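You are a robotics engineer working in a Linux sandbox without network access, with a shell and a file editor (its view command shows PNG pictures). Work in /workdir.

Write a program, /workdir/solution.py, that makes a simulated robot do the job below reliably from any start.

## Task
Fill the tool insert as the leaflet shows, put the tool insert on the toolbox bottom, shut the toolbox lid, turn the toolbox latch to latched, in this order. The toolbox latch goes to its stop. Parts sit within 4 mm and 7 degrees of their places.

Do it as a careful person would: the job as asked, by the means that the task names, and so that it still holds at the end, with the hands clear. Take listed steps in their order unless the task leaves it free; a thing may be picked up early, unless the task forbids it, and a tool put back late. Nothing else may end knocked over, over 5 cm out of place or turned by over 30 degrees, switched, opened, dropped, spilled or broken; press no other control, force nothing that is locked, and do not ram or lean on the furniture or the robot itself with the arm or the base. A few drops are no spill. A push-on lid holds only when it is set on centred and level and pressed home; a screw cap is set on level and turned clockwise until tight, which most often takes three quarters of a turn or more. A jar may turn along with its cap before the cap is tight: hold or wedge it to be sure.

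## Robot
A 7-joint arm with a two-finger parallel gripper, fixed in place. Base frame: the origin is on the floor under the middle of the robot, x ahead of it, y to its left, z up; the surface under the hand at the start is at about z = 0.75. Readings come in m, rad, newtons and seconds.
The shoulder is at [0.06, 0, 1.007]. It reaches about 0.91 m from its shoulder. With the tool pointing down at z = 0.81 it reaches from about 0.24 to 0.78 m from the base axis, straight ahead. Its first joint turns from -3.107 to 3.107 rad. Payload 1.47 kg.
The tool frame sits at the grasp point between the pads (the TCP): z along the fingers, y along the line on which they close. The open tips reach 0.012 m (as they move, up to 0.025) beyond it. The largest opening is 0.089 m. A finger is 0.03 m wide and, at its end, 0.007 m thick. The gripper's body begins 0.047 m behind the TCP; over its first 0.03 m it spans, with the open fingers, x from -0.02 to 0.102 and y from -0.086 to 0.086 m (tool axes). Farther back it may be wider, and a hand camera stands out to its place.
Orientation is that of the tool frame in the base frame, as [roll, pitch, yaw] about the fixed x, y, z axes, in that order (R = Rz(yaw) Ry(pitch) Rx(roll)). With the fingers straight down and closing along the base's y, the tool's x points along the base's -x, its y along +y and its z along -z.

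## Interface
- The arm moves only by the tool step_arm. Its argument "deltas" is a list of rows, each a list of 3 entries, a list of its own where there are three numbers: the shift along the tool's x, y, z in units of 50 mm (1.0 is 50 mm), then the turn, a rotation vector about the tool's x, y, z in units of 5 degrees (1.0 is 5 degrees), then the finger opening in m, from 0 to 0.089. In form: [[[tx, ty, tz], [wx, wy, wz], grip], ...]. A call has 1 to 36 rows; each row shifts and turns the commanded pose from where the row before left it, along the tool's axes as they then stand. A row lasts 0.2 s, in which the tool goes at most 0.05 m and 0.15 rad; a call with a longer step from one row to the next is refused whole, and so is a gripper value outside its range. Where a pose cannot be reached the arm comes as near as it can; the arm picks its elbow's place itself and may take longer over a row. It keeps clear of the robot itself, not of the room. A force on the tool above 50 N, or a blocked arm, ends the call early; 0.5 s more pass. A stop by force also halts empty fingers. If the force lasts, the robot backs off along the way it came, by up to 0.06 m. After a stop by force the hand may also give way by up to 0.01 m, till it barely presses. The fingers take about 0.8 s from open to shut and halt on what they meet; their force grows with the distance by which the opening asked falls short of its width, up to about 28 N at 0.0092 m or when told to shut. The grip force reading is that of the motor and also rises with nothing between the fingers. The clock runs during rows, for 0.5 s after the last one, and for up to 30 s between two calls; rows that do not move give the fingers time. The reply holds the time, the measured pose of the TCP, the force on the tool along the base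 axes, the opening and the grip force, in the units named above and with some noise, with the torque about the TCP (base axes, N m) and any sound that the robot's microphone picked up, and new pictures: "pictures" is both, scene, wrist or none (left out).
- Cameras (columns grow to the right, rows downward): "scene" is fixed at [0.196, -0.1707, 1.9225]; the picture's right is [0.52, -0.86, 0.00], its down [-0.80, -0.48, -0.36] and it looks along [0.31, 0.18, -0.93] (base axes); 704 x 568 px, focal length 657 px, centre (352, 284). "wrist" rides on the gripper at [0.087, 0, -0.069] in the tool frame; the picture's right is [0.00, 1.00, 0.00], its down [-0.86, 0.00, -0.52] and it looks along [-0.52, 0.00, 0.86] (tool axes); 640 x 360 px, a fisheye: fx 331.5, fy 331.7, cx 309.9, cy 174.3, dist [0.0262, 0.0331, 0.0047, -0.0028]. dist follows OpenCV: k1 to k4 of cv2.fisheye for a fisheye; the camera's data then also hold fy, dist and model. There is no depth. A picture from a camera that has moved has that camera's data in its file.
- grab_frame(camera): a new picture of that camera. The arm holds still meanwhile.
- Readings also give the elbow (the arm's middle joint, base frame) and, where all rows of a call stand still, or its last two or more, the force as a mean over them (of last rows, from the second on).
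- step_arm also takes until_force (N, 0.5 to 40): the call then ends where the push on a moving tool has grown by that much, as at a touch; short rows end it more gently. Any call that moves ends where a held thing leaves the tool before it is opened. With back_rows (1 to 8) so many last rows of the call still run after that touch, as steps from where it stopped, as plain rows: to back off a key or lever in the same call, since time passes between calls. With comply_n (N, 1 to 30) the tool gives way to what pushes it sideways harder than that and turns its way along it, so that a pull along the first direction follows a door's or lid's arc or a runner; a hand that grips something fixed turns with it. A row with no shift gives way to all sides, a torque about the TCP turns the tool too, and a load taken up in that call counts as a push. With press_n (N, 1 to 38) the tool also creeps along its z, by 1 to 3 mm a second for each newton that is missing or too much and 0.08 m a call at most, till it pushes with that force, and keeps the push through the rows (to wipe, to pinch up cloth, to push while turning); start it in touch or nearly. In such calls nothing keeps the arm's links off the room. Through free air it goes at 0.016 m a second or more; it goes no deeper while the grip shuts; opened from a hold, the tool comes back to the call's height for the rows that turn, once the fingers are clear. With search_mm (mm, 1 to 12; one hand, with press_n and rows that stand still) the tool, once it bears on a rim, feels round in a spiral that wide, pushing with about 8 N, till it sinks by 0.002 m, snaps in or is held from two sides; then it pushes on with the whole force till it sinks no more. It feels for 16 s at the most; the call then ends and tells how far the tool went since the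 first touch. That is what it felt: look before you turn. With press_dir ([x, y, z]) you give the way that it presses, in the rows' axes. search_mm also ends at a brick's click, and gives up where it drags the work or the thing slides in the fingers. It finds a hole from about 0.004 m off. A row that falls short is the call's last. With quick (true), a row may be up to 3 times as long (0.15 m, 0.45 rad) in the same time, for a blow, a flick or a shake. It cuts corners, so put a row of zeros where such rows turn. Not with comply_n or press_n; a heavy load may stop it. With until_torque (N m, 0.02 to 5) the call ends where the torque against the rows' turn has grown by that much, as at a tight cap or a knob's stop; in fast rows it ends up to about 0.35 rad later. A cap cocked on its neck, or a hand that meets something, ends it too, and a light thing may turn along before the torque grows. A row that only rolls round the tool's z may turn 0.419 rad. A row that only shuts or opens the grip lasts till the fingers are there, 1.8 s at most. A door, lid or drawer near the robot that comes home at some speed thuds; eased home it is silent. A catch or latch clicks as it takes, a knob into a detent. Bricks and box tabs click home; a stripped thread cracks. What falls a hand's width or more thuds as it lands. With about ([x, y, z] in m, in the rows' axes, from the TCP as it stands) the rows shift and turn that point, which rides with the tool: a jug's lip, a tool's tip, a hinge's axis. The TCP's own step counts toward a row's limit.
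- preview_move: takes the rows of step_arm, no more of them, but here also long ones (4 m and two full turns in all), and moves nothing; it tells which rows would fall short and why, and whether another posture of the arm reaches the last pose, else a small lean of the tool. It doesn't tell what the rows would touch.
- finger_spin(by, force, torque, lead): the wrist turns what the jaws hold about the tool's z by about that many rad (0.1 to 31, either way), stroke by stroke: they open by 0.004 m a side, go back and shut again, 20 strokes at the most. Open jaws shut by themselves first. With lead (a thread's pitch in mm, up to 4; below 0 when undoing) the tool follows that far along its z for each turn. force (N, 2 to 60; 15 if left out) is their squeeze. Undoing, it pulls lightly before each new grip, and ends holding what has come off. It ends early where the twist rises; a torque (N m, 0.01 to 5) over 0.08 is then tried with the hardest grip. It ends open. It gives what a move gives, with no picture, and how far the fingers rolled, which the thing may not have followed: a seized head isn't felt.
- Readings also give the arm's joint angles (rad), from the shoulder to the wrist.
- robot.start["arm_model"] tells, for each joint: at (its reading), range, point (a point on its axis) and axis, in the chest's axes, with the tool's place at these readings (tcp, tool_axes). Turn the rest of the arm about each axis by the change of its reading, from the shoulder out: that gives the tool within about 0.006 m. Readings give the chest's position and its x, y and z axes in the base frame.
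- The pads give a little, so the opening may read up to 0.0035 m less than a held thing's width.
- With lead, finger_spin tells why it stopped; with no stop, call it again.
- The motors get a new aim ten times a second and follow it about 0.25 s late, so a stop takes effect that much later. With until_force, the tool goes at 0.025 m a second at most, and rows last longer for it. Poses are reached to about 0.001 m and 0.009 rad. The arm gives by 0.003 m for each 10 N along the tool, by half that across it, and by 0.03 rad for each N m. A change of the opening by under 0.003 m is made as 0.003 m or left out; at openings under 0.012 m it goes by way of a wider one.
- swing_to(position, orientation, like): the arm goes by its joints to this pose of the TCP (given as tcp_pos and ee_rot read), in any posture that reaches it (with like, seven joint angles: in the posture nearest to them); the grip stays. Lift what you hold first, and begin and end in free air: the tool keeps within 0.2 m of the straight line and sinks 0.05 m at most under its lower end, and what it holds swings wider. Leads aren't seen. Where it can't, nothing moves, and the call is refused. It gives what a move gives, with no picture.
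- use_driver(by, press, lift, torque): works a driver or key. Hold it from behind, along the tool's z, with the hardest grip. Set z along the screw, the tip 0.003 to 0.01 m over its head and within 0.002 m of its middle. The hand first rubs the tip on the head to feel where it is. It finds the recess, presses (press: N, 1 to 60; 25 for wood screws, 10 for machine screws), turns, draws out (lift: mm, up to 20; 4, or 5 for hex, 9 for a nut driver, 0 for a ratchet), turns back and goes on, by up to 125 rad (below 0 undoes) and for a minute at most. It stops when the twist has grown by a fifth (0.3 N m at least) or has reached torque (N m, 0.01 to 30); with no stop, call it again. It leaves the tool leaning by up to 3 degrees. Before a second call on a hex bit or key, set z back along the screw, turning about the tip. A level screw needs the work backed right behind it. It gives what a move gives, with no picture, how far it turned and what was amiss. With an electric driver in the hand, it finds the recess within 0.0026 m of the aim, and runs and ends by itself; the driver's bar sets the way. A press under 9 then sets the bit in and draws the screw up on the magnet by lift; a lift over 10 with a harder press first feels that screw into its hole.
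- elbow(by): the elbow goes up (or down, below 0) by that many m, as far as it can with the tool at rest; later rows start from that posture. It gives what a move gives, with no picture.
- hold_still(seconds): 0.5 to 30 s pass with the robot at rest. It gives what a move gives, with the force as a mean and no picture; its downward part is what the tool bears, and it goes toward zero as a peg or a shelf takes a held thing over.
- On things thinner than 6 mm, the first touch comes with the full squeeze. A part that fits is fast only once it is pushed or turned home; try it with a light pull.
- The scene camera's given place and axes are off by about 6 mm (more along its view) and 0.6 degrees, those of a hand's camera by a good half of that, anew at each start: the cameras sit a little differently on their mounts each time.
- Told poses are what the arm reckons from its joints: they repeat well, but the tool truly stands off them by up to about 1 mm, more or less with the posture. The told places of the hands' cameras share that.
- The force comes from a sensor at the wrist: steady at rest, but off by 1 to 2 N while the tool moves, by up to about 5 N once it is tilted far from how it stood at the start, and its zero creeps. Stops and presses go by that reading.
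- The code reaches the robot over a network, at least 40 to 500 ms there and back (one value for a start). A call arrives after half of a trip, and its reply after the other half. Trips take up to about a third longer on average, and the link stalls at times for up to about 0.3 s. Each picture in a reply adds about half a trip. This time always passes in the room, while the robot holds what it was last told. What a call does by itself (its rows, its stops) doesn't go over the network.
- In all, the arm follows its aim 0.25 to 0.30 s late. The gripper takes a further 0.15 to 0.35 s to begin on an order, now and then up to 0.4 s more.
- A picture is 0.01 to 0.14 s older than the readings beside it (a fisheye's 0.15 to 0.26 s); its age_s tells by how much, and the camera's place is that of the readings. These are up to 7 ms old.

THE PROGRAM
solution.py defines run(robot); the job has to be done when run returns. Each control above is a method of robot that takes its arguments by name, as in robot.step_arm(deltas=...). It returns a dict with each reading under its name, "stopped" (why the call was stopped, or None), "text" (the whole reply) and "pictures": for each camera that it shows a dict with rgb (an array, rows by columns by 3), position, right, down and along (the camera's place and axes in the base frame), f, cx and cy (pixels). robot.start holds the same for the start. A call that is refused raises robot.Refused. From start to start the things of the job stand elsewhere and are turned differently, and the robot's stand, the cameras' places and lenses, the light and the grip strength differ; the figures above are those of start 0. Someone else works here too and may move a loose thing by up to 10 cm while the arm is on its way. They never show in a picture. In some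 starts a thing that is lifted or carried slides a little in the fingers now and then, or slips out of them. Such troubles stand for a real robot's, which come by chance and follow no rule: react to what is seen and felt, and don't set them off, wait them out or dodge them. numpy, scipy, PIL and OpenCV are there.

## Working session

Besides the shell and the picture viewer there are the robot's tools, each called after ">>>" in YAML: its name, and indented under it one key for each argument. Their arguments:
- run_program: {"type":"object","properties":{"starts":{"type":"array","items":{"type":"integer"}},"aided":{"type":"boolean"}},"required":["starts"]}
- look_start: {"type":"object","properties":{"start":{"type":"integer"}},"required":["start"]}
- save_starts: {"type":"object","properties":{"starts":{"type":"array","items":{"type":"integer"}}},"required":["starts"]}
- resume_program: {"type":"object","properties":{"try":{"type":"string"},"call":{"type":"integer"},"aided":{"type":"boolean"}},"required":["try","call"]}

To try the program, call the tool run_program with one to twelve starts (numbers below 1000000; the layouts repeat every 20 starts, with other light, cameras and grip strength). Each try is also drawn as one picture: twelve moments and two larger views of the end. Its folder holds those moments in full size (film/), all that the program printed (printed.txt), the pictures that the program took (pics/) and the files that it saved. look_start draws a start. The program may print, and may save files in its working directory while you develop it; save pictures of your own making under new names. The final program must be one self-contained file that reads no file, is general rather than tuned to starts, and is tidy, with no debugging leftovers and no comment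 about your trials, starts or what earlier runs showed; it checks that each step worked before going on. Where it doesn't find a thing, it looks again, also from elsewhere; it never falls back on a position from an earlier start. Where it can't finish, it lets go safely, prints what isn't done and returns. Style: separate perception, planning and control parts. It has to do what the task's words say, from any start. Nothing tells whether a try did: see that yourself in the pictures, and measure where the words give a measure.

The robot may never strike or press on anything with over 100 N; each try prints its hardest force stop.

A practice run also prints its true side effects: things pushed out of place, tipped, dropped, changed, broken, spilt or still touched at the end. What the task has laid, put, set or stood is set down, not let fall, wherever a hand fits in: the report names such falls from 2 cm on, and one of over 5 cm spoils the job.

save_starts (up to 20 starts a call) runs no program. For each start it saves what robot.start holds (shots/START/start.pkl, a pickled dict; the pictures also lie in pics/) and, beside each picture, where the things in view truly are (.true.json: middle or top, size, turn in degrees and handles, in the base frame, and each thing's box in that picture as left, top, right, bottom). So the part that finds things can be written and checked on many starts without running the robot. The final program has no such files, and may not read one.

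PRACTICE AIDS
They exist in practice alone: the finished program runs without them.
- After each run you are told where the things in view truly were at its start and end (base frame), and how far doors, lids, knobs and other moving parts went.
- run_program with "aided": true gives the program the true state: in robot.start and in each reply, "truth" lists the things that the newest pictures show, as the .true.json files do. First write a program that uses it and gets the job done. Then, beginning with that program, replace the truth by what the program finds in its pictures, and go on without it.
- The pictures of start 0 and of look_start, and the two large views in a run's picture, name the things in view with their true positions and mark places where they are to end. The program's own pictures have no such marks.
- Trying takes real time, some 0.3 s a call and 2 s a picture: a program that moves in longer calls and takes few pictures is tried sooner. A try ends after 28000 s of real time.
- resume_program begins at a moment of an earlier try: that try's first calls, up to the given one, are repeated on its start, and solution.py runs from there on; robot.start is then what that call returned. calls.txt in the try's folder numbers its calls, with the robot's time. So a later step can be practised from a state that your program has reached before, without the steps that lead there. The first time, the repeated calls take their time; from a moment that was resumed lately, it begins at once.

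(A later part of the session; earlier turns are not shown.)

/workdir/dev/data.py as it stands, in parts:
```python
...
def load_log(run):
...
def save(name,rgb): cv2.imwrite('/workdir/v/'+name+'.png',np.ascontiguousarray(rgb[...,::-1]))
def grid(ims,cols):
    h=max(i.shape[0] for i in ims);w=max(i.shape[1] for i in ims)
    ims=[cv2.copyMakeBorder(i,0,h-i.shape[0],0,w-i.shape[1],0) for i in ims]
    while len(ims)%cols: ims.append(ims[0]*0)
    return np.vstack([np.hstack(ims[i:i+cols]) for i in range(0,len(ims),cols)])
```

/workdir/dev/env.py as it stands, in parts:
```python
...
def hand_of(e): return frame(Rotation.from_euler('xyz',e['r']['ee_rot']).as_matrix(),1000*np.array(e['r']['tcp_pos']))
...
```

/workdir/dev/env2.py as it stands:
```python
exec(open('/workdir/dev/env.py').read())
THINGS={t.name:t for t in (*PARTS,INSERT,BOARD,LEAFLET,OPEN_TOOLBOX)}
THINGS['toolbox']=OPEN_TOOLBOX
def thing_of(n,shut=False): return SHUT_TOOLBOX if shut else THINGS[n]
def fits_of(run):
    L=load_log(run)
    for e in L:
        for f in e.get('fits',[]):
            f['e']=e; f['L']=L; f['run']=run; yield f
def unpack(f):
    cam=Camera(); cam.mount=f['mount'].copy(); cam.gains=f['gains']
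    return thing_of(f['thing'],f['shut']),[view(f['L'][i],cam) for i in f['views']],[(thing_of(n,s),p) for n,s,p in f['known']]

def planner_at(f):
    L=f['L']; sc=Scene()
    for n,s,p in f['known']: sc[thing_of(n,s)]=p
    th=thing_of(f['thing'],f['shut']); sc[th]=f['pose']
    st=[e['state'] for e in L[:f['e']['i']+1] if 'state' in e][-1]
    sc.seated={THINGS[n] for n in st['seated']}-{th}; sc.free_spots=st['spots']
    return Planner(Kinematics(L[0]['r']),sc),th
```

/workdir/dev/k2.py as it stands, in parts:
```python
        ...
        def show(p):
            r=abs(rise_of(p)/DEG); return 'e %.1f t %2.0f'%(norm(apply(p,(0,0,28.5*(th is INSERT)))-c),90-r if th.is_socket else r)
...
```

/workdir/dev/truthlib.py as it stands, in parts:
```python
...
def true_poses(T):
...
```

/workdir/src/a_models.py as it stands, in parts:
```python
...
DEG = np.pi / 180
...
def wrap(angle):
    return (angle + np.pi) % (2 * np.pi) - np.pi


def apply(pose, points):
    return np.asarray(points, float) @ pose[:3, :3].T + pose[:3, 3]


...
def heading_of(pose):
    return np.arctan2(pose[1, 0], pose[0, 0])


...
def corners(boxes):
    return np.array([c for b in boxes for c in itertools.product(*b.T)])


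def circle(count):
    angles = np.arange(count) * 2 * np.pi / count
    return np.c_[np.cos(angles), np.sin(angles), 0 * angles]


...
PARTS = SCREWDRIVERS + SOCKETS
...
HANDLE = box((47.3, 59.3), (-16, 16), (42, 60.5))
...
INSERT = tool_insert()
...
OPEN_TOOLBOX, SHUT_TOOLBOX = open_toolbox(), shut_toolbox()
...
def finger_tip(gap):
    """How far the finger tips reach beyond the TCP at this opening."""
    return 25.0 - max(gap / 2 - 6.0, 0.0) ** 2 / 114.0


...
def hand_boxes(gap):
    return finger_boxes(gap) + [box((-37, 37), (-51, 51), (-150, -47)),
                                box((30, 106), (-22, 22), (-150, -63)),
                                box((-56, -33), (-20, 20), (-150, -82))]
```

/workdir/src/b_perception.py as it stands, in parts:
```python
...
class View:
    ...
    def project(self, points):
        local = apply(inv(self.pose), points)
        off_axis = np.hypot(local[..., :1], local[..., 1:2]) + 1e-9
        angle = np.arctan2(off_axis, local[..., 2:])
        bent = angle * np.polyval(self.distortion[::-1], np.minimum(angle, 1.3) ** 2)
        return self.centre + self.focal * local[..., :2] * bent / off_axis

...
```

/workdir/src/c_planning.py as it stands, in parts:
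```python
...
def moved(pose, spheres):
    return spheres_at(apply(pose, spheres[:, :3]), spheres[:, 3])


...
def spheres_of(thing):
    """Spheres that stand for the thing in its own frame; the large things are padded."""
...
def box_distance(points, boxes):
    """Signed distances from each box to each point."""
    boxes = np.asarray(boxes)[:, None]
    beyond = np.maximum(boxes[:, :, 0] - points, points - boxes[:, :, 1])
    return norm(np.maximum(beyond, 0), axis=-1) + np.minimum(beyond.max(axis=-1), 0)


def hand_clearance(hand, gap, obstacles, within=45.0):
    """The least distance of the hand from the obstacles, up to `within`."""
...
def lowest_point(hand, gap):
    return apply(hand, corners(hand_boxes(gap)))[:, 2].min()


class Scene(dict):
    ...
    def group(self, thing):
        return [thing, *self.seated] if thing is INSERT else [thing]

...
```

View /workdir/v/a.png

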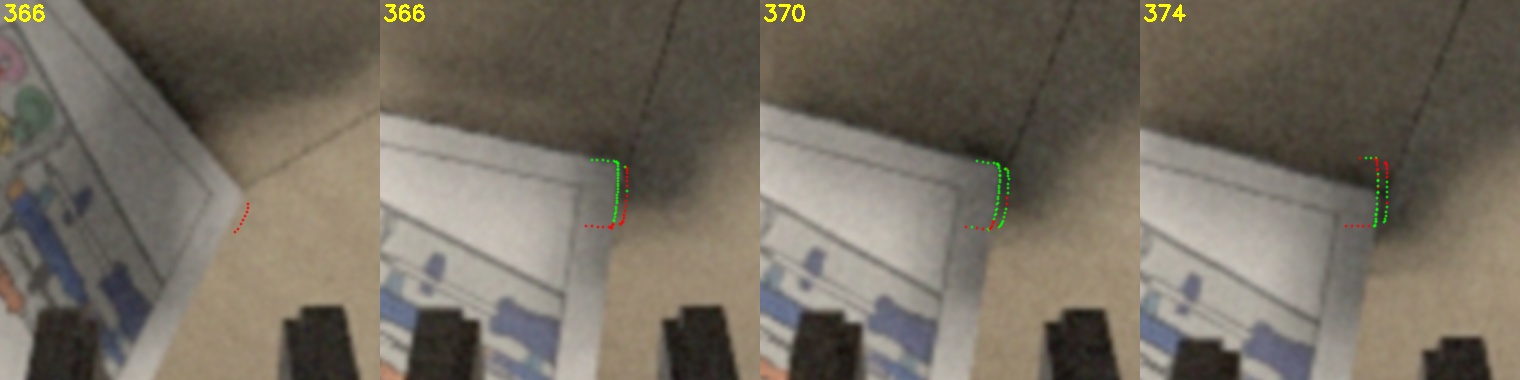

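```bash
cd /workdir; cat > dev/w27.py <<'E'
# stops during takes: where, and how things truly lay
exec(open('/workdir/dev/env2.py').read())
import re
for run in sys.argv[1:]:
    L=load_log(run); txt=open('/workdir/runs/'+run+'/p.txt').read()
    for m in re.finditer(r'SETBACK the hand was stopped on its way @(\d+)',txt):
        e=L[int(m.group(1))]; r=e['r']; H=hand_of(e); nm=e['tag'].split(' ',1)[1].strip()
        f=[f for x in L[:e['i']+1] for f in x.get('fits',[]) if f['thing']==nm]
        if not f: print(run,e['i'],e['tag']); continue
        f=f[-1]; th=THINGS[nm]; est=f['pose'] if f['ok'] else f['guess']; K={n:p for n,s,p in f['known']}; T=true_poses(e['truth'])
        g=1000*r['finger_gap']; I=T[INSERT]
        print(run[4:],e['i'],e['tag'][:11],'F',r['wrist_force'],'g%.0f'%g,'low %.1f'%(lowest_point(H,g)-753.5),'tilt %.0f'%(np.arccos(-H[2,2])/DEG),'est in hand',apply(inv(H),est[:3,3]).round(1),'true',apply(inv(H),T[th][:3,3]).round(1),'in insert',apply(inv(I),T[th][:3,3]).round(),'%.0f'%(wrap(heading_of(T[th])-heading_of(I))/DEG),'room: est ins %.1f true ins %.1f'%(hand_clearance(H,g,moved(K['tool insert'],spheres_of(INSERT))),hand_clearance(H,g,moved(I,spheres_of(INSERT)))),'part %.1f'%hand_clearance(H,g,moved(T[th],spheres_of(th))))
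E
python dev/w27.py 031_start188 031_start184 031_start192 2>&1 | cut -c1-250 | tail -24; sed -n '/^def visible_outline/,/^def find_edges/p;/^def colour_share/,/^def track(/p' src/b_perception.py
```

```text
start188 406 take purple F [-0.1, 0.2, -0.1] g26 low 36.7 tilt 31 est in hand [-29.2  -6.1  52.6] true [-31.6  -5.6  51.4] in insert [83. 26.  8.] 85 room: est ins 3.0 true ins 2.0 part 23.6
start188 415 take purple F [0.0, 0.2, -0.2] g26 low 36.8 tilt 32 est in hand [-29.4  -6.2  52.6] true [-31.8  -5.8  51.3] in insert [83. 27.  8.] 85 room: est ins 3.0 true ins 2.2 part 23.6
start188 426 take purple F [0.1, -0.2, -0.5] g26 low 37.1 tilt 32 est in hand [29.5  6.1 52.9] true [32.4  5.8 51.3] in insert [83. 26.  8.] 85 room: est ins 2.8 true ins 2.0 part 24.0
start188 439 take purple F [0.3, -0.2, -0.6] g26 low 37.5 tilt 32 est in hand [29.7  6.5 53.2] true [33.   5.9 51.4] in insert [84. 26.  8.] 85 room: est ins 3.0 true ins 2.7 part 24.3
start188 448 take purple F [0.0, 0.1, -0.1] g26 low 37.8 tilt 31 est in hand [-30.7  -6.2  52.9] true [-33.2  -6.1  51.5] in insert [84. 26.  8.] 85 room: est ins 3.0 true ins 2.5 part 24.5
start188 459 take purple F [-0.4, 0.0, -0.3] g26 low 37.2 tilt 31 est in hand [29.4  5.9 53.1] true [32.7  6.  51.2] in insert [84. 26.  8.] 85 room: est ins 3.0 true ins 2.6 part 24.0
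start188 470 take purple F [-0.3, 0.0, -0.3] g26 low 36.4 tilt 46 est in hand [43.1  5.7 44.1] true [46.2  5.6 41. ] in insert [84. 26.  8.] 85 room: est ins 3.2 true ins 2.5 part 25.7
start188 484 take purple F [-0.2, 0.0, -0.2] g26 low 37.1 tilt 46 est in hand [43.2  7.1 44.2] true [46.4  7.1 41. ] in insert [84. 26.  8.] 85 room: est ins 3.0 true ins 1.9 part 25.6
start188 498 take purple F [-0.3, 0.1, -0.2] g26 low 37.9 tilt 46 est in hand [-43.   -5.7  42.9] true [-44.7  -6.3  41.1] in insert [84. 26.  8.] 85 room: est ins 3.3 true ins 2.4 part 24.6
start188 510 take purple F [0.0, 0.1, -0.2] g26 low 36.7 tilt 46 est in hand [43.3  7.  44.3] true [46.9  5.9 41. ] in insert [83. 26.  8.] 85 room: est ins 2.9 true ins 1.7 part 26.0
start188 520 take purple F [-0.2, 0.1, -0.1] g26 low 37.3 tilt 31 est in hand [-30.   -5.4  52.9] true [-31.7  -5.3  51.9] in insert [83. 25.  8.] 85 room: est ins 3.0 true ins 2.4 part 24.2
start188 533 take purple F [-0.2, 0.1, 0.0] g26 low 38.4 tilt 46 est in hand [-43.8  -5.7  42.8] true [-45.3  -5.4  41.4] in insert [83. 25.  8.] 85 room: est ins 3.4 true ins 2.0 part 25.5
start188 545 take purple F [-0.4, -0.2, 0.0] g26 low 38.3 tilt 46 est in hand [-43.5  -6.   42.9] true [-45.2  -5.6  41.3] in insert [83. 26.  8.] 85 room: est ins 3.2 true ins 2.1 part 25.3
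start188 557 take purple F [0.1, -0.2, -0.6] g26 low 35.7 tilt 45 est in hand [37.4  3.4 46.2] true [40.7  3.  43. ] in insert [83. 27.  8.] 86 room: est ins 2.4 true ins 1.8 part 24.4
start184 562 take yellow F [1.2, 0.1, -0.4] g22 low 45.8 tilt 45 est in hand [-35.9   0.5  60.1] true [-36.1   0.4  61.3] in insert [84. -9.  6.] 89 room: est ins 2.3 true ins 2.4 part 35.3
start184 575 take yellow F [1.3, -0.2, 0.8] g22 low 47.1 tilt 45 est in hand [-40.8  -0.5  57. ] true [-40.3  -0.1  58.8] in insert [ 84. -10.   6.] 88 room: est ins 1.0 true ins 1.0 part 37.0
start184 587 take yellow F [0.9, 0.6, 0.2] g22 low 45.4 tilt 45 est in hand [-35.8  -0.3  59.5] true [-35.3  -0.1  61.4] in insert [84. -9.  6.] 88 room: est ins 2.0 true ins 2.7 part 35.0
start192 235 take yellow F [-0.8, 0.1, 0.8] g22 low 1.6 tilt 21 est in hand [ 0.7 -0.6 28.4] true [-0.3 -0.6 29.7] in insert [ 87. -12.   6.] -35 room: est ins 1.3 true ins -0.0 part 4.4
start192 249 take yellow F [-0.2, -0.6, 1.3] g22 low 0.3 tilt 21 est in hand [ 0.3 -0.  27.3] true [-2.1 -0.4 27.6] in insert [ 87. -12.   6.] -35 room: est ins 0.8 true ins 0.5 part 3.3
start192 262 take yellow F [-0.7, 0.2, 0.4] g22 low 1.9 tilt 21 est in hand [ 0.9  0.1 28.7] true [ 0.   0.4 30.1] in insert [ 87. -12.   6.] -35 room: est ins 0.8 true ins -0.5 part 3.5
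start192 275 take yellow F [0.4, -0.6, 1.0] g22 low 0.4 tilt 21 est in hand [-1.9  0.4 26.9] true [-3.8  0.1 27.4] in insert [ 87. -12.   6.] -34 room: est ins 0.5 true ins 0.3 part 4.1
def visible_outline(thing, pose, view, known):
    outline = outline_of(thing, apply(inv(pose), view.eye))
    outline[:, :3] = outline[:, :3] @ pose[:3, :3].T
    outline[:, 0] += pose[:3, 3]
    return outline[view.shows(outline[:, 0], known)]


def find_edges(view, outline, reach):
def colour_share(view, colour, points, known):
    """For each of the points that the view shows, the chance that it has this colour."""
    points = points[view.shows(points, known)]
    return colour_chance(tint(view.sample(view.project(points)[None])[0]), colour) if len(points) else np.zeros(0)


def showing(thing, pose, views, known):
    return [view for view in views if len(visible_outline(thing, pose, view, known)) >= 12]


def colour_match(thing, pose, views, known):
    """How much of the thing shows its colours; nothing for a socket that looks more like another one."""
    def share(probes):
        chances = np.concatenate([colour_share(view, colour, apply(pose, points), known)
                                  for view in views for colour, points in probes])
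        return chances.mean() if len(chances) else 0.0

    own = [(colour, points) for colour, weight, points in thing.probes if weight > 0 and colour != "wood"]
    if not thing.is_socket:
        return share(own)
    (colour, points), = own
    rival = max(share([(other, points)]) for other in SLEEVES if other not in (colour, "white"))
    return share(own) * (rival < (0.1 if colour == "white" else share(own)))


def track(thing, guess, views, leeway, reach=8.0, known=(), axes=None, least=0.5):
```

```bash
cd /workdir; sed -n '/^def finger_tip/,/^CAMERA/p' src/a_models.py | head -50; grep -n "INSERT_BOXES" -B8 -A6 src/a_models.py | sed -n 1,40p; cat > dev/w28.py <<'E'
exec(open('/workdir/dev/env2.py').read())
import re
for run in sys.argv[1:]:
    L=load_log(run); txt=open('/workdir/runs/'+run+'/p.txt').read()
    for m in re.finditer(r'SETBACK the hand was stopped on its way @(\d+)',txt):
        e=L[int(m.group(1))]; r=e['r']; H=hand_of(e); T=true_poses(e['truth']); g=1000*r['finger_gap']; I=T[INSERT]
        S=spheres_of(INSERT); loc=moved(inv(H)@I,S); B=np.array(hand_boxes(g)); D=box_distance(loc[:,:3],B)-loc[:,3]
        b,k=np.unravel_index(D.argmin(),D.shape)
        print(run[4:],e['i'],'box',b,'d %.1f'%D[b,k],'insert pt',S[k,:3].round(1),'in tool',loc[k,:3].round(1),'g/2 %.1f'%(g/2),'|',r['stopped'][:110])
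E
python dev/w28.py 031_start188 031_start184 031_start192 2>&1 | cut -c1-250 | awk 'NR%2==1 || NR>14' | tail -24
```

```text
def finger_tip(gap):
    """How far the finger tips reach beyond the TCP at this opening."""
    return 25.0 - max(gap / 2 - 6.0, 0.0) ** 2 / 114.0


def finger_boxes(gap):
    tip, inner = finger_tip(gap), gap / 2
    steps = ((7.0, tip), (12.5, tip - 10), (32.0, tip - 37), (52.0, tip - 53))
    return [box((-15.5, 15.5), (side * inner, side * (inner + thick)), (-80, end))
            for thick, end in steps for side in (1, -1)]


def hand_boxes(gap):
    return finger_boxes(gap) + [box((-37, 37), (-51, 51), (-150, -47)),
                                box((30, 106), (-22, 22), (-150, -63)),
                                box((-56, -33), (-20, 20), (-150, -82))]


252-    "navy": (box((-93, -88), (-50, -16.3), (0, 19.5)), box((13.3, 18.6), (-39.1, -27.4), (0, 20.5))),
253-    "black": (box((-103, -98), (10, 28), (0, 19)), box((-7.6, -2.4), (14.3, 23.9), (0, 19.6)),
254-              box((26.6, 29.3), (14.9, 23.2), (0, 16.5))),
255-    "orange": (box((36.5, 41.7), (31.2, 49.4), (0, 18.6)), box((-58.8, -53.6), (35.4, 45.1), (0, 19.7)),
256-               box((-92.5, -89.5), (36.3, 44.2), (0, 17))),
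257-    "blue": (box((25.5, 30.5), (-13.7, 7.9), (0, 19.5)), box((-62.7, -57.5), (-9.3, 3.5), (0, 20)),
258-             box((-93.7, -90.3), (-7, 1.4), (0, 16.8))),
259-}
260:INSERT_BOXES = WALLS + sum(CRADLES.values(), ())
261-
262-
263-def straight_mark(colour, start, end, outward):
264-    way = np.subtract(end, start)
265-    return colour, np.linspace(start, end, int(norm(way) / 6) + 2), unit(way), outward
266-
start188 406 box 2 d 2.0 insert pt [59.3 16.  60.5] in tool [ 2.2 26.2 16.4] g/2 12.8 | stopped in row 12: the force on the tool changed by as much as was asked; the commanded pose now lies on the r
start188 426 box 3 d 2.0 insert pt [59.3 16.  60.5] in tool [ -1.5 -26.   16.5] g/2 12.8 | stopped in row 11: the force on the tool changed by as much as was asked; the commanded pose now lies on the r
start188 448 box 2 d 2.5 insert pt [59.3 16.  60.5] in tool [ 0.8 26.5 16.8] g/2 12.8 | stopped in row 11: the force on the tool changed by as much as was asked; the commanded pose now lies on the r
start188 470 box 3 d 2.5 insert pt [59.3 16.  60.5] in tool [  4.  -26.7  16.6] g/2 12.8 | stopped in row 10: the force on the tool changed by as much as was asked; the commanded pose now lies on the r
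start188 498 box 2 d 2.4 insert pt [59.3 16.  60.5] in tool [-2.7 26.4 16.7] g/2 12.8 | stopped in row 10: the force on the tool changed by as much as was asked; the commanded pose now lies on the r
start188 520 box 2 d 2.4 insert pt [59.3 16.  60.5] in tool [ 1.3 26.8 16.4] g/2 12.8 | stopped in row 11: the force on the tool changed by as much as was asked; the commanded pose now lies on the r
start188 545 box 2 d 2.1 insert pt [59.3 16.  60.5] in tool [-3.2 25.9 16.6] g/2 12.8 | stopped in row 10: the force on the tool changed by as much as was asked; the commanded pose now lies on the r
start184 562 box 3 d 2.4 insert pt [ 59.3 -16.   60.5] in tool [ -2.6 -24.4  17. ] g/2 10.8 | stopped in row 9: the force on the tool changed by as much as was asked; the commanded pose now lies on the ro
start184 575 box 3 d 1.0 insert pt [ 59.3 -16.   60.5] in tool [ -6.6 -24.2  14.8] g/2 10.8 | stopped in row 9: the force on the tool changed by as much as was asked; the commanded pose now lies on the ro
start184 587 box 3 d 2.7 insert pt [ 59.3 -16.   60.5] in tool [ -2.2 -25.   16.8] g/2 10.8 | stopped in row 9: the force on the tool changed by as much as was asked; the commanded pose now lies on the ro
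start192 235 box 3 d -0.0 insert pt [ 55.5 -23.3  20. ] in tool [ 15.5 -20.9   4.3] g/2 11.2 | stopped in row 17: the force on the tool changed by as much as was asked; the commanded pose now lies on the r
start192 249 box 0 d 0.5 insert pt [99.3  0.   8.5] in tool [-7.1 16.7 27.8] g/2 11.0 | stopped in row 17: the force on the tool changed by as much as was asked; the commanded pose now lies on the r
start192 262 box 3 d -0.5 insert pt [ 55.5 -27.2  20. ] in tool [ 13.9 -23.2   4.4] g/2 11.2 | stopped in row 17: the force on the tool changed by as much as was asked; the commanded pose now lies on the r
start192 275 box 0 d 0.3 insert pt [99.3  0.   8.5] in tool [-8.9 17.2 27.5] g/2 11.2 | stopped in row 17: the force on the tool changed by as much as was asked; the commanded pose now lies on the r
```

```bash
cd /workdir; grep -n "^HANDLE\|^WALLS\|^INSERT = " -A3 src/a_models.py | cut -c1-170 | head -20; cat > dev/w29.py <<'E'
exec(open('/workdir/dev/env2.py').read())
for run in ('031_start180','031_start194','031_start191'):
    L=load_log(run); G=collections.defaultdict(list)
    for e in L:
        if e['tag'].startswith('take') and e['r'].get('grasp_force',0)>15 and e['r']['finger_gap']>0.005: G[e['tag'][5:15]].append(1000*e['r']['finger_gap'])
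    print({k:round(float(np.median(v)),1) for k,v in G.items()})
print([(p.name[:6],p.width) for p in PARTS],INSERT.width)
f=[f for f in fits_of('031_start194') if f['thing']=='tool insert' and f['ok'] and f['who']=='keep_up_with' and f['e']['tag'].startswith('take tool')]
ims=[]
for x in f[:2]+[f for f in fits_of('031_start194') if f['thing']=='tool insert' and f['ok'] and f['who']=='fit_near'][:2]:
    th,V,K=unpack(x)
    for v in V[:2]:
        im=cv2.resize(show(v),None,fx=4,fy=4,interpolation=cv2.INTER_CUBIC)
        C=corners([HANDLE]); P=apply(x['pose'],C); u=(v.project(P)+0.5)*4-0.5
        for a in u: cv2.circle(im,tuple(int(round(t)) for t in a),3,(255,0,0),-1)
        ims.append(cv2.getRectSubPix(im,(560,460),tuple(map(float,u.mean(0)))))
save('a',grid(ims,3))
E
python dev/w29.py 2>&1 | cut -c1-330 | tail
```

```text
248:HANDLE = box((47.3, 59.3), (-16, 16), (42, 60.5))
249:WALLS = (HANDLE, box((50.5, 55.5), (-16, 16), (0, 42)), box((50.5, 55.5), (-50.5, 50.5), (0, 20)),
250-         box((-116, -112.3), (-51.5, 51.5), (-4.5, 18)))
251-CRADLES = {
252-    "navy": (box((-93, -88), (-50, -16.3), (0, 19.5)), box((13.3, 18.6), (-39.1, -27.4), (0, 20.5))),
--
280:INSERT = tool_insert()
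281-
282-BOARD_SLAB = box((-50, 50), (-65, 65), (0, BOARD_TOP))
283-BOARD = Thing("board", blocks(BOARD_SLAB, colour="board"),
{'big cross-': 27.8, 'slim flat ': 11.8, 'slim cross': 11.8, 'mains test': 15.2, 'green sock': 14.4, 'yellow soc': 12.6, 'red socket': 11.5, 'pink socke': 17.8, 'purple soc': 16.6, 'white sock': 15.9, 'tool inser': 11.8}
{'big cross-': 27.5, 'slim flat ': 12.0, 'slim cross': 11.1, 'mains test': 15.1, 'green sock': 14.5, 'yellow soc': 11.5, 'red socket': 11.5, 'pink socke': 18.1, 'purple soc': 16.8, 'white sock': 16.0, 'tool inser': 12.0}
{'big cross-': 27.6, 'slim flat ': 12.0, 'slim cross': 11.2, 'mains test': 15.2, 'green sock': 14.4, 'yellow soc': 12.4, 'red socket': 12.0, 'pink socke': 17.2, 'purple soc': 16.8, 'white sock': 16.0, 'tool inser': 12.0}
[('big cr', 28.0), ('slim f', 12.0), ('slim c', 12.0), ('mains ', 15.0), ('green ', 15.0), ('yellow', 13.0), ('red so', 12.0), ('pink s', 18.0), ('purple', 17.0), ('white ', 16.0)] 12.0
```

View /workdir/v/a.png

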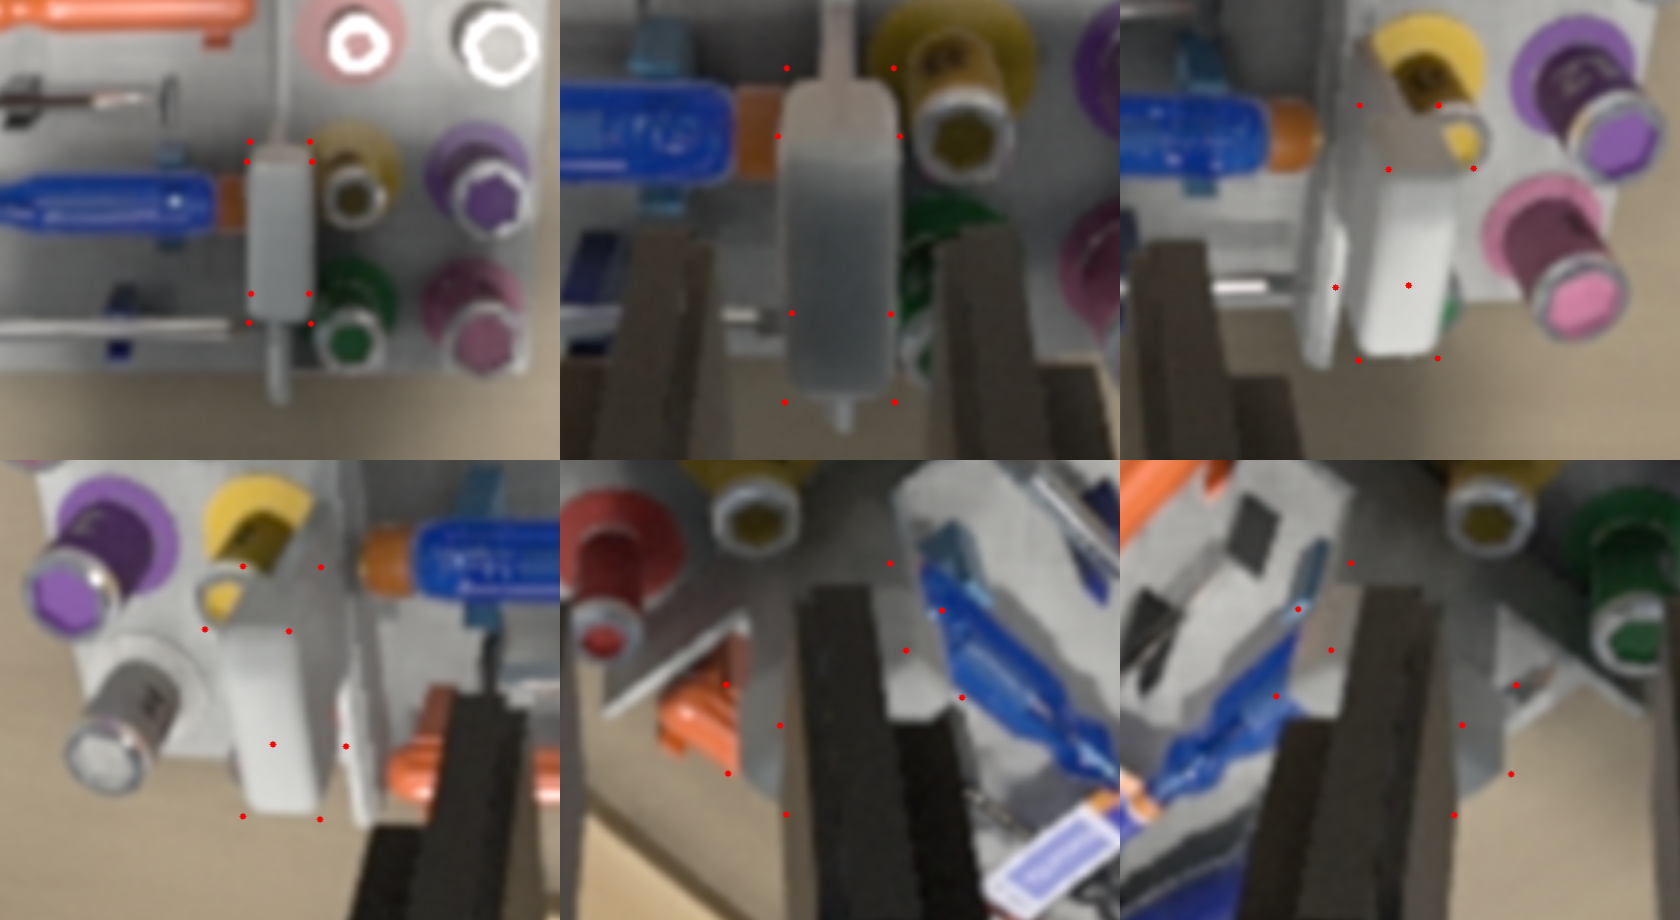

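```bash
cd /workdir; cat > dev/w30.py <<'E'
exec(open('/workdir/dev/env2.py').read())
import glob
R=[]
for run in sorted(glob.glob('/workdir/runs/0[23][01678]_*')):
    name=os.path.basename(run)
    if name[:3] in ('020','021') or not os.path.exists(run+'/log.pkl'): continue
    L=load_log(name); K=None
    for e in L:
        r=e['r']
        if 'tcp_pos' not in r or not e['tag'].startswith(('take','put')) or r['tcp_pos'][2]>0.86 or 'tool insert' not in e['truth']: continue
        T=true_poses(e['truth']); H=hand_of(e); g=1000*r['finger_gap']
        if e['truth']['tool insert']['centre'][2]>0.7825 or g<9: continue
        for th,p in T.items():
            if th is OPEN_TOOLBOX or not (th is INSERT or th.is_socket): continue
            if norm(p[:3,3]-H[:3,3])>150: continue
            s=moved(inv(H)@p,spheres_of(th)); h=finger_tip(g)-s[:,2]; t=np.abs(s[:,1])-g/2-s[:,3]
            m=(np.abs(s[:,0])<12)&(h>10.5)&(h<36)&(t>6)
            if m.any():
                k=np.argmin(np.where(m,t,99)); R.append((t[k],h[k],name[4:],e['i'],th.name[:6],e['tag'][:12],bool(r['stopped']),r['wrist_force']))
R.sort(key=lambda x:x[0]); print(len(R),np.histogram([x[0] for x in R if not x[6]],np.arange(6,22))[0])
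seen=set()
for x in R:
    if x[0]<15 and (x[2],x[4],x[5]) not in seen and len(seen)<28: seen.add((x[2],x[4],x[5])); print('t %.1f h %.1f'%x[:2],*x[2:])
E
python dev/w30.py 2>&1 | cut -c1-200 | tail -32
```

```text
1234 [ 0  0  0  0  0  0  2  1  7 14 29 36 27 18 11]
t 12.6 h 16.8 start178 329 tool i take pink so False [0.8, -0.1, 0.5]
t 13.7 h 11.0 start188 113 tool i put  False [0.5, 0.1, 0.0]
t 14.0 h 11.0 start199 134 tool i put  False [-0.2, 0.0, 0.8]
t 14.2 h 10.7 start194 140 tool i put  False [-0.1, 0.4, 0.1]
t 14.3 h 10.8 start171 124 tool i put  False [-0.4, -0.5, -0.7]
t 14.6 h 10.9 start190 145 tool i put  False [-0.2, 0.1, 0.4]
t 14.7 h 25.8 start184 599 tool i take yellow  False [0.9, 0.0, 0.0]
t 14.8 h 11.4 start193 151 tool i put  False [-0.2, 0.4, -0.3]
```

```bash
cd /workdir; ls; wc -l src/*; cat dev/build.sh dev/final.sh dev/ed.py
```

```text
__pycache__
dev
pics
runs
shots
solution.py
src
src_old
src_old10
src_old11
src_old2
src_old3
src_old4
src_old5
src_old6
src_old7
src_old8
src_old9
start0
v
   368 src/a_models.py
   549 src/b_perception.py
   619 src/c_planning.py
    80 src/d_control.py
   515 src/e_job.py
  2131 total
#!/bin/bash
# build.sh [extra.py] : dev build with recorder
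cd /workdir; cat src/a_models.py src/b_perception.py src/c_planning.py src/d_control.py src/e_job.py dev/hooks.py "$@" dev/rec.py > solution.py; python -c "import solution"
#!/bin/bash
cd /workdir; cat src/a_models.py src/b_perception.py src/c_planning.py src/d_control.py src/e_job.py > solution.py; python -c "import solution"; awk 'length>120{print FNR": "length}' solution.py; md5sum solution.py
def sub(f,a,b):
    f='/workdir/src/'+{'a':'a_models.py','b':'b_perception.py','c':'c_planning.py','d':'d_control.py','e':'e_job.py'}[f]
    s=open(f).read(); assert s.count(a)==1,(f,a,s.count(a)); open(f,'w').write(s.replace(a,b))
def between(f,a,b,new):
    f='/workdir/src/'+{'a':'a_models.py','b':'b_perception.py','c':'c_planning.py','d':'d_control.py','e':'e_job.py'}[f]
    s=open(f).read(); assert s.count(a)==1,(f,a,s.count(a)); i=s.index(a); j=s.index(b,i+1); open(f,'w').write(s[:i]+new+s[j:])
```

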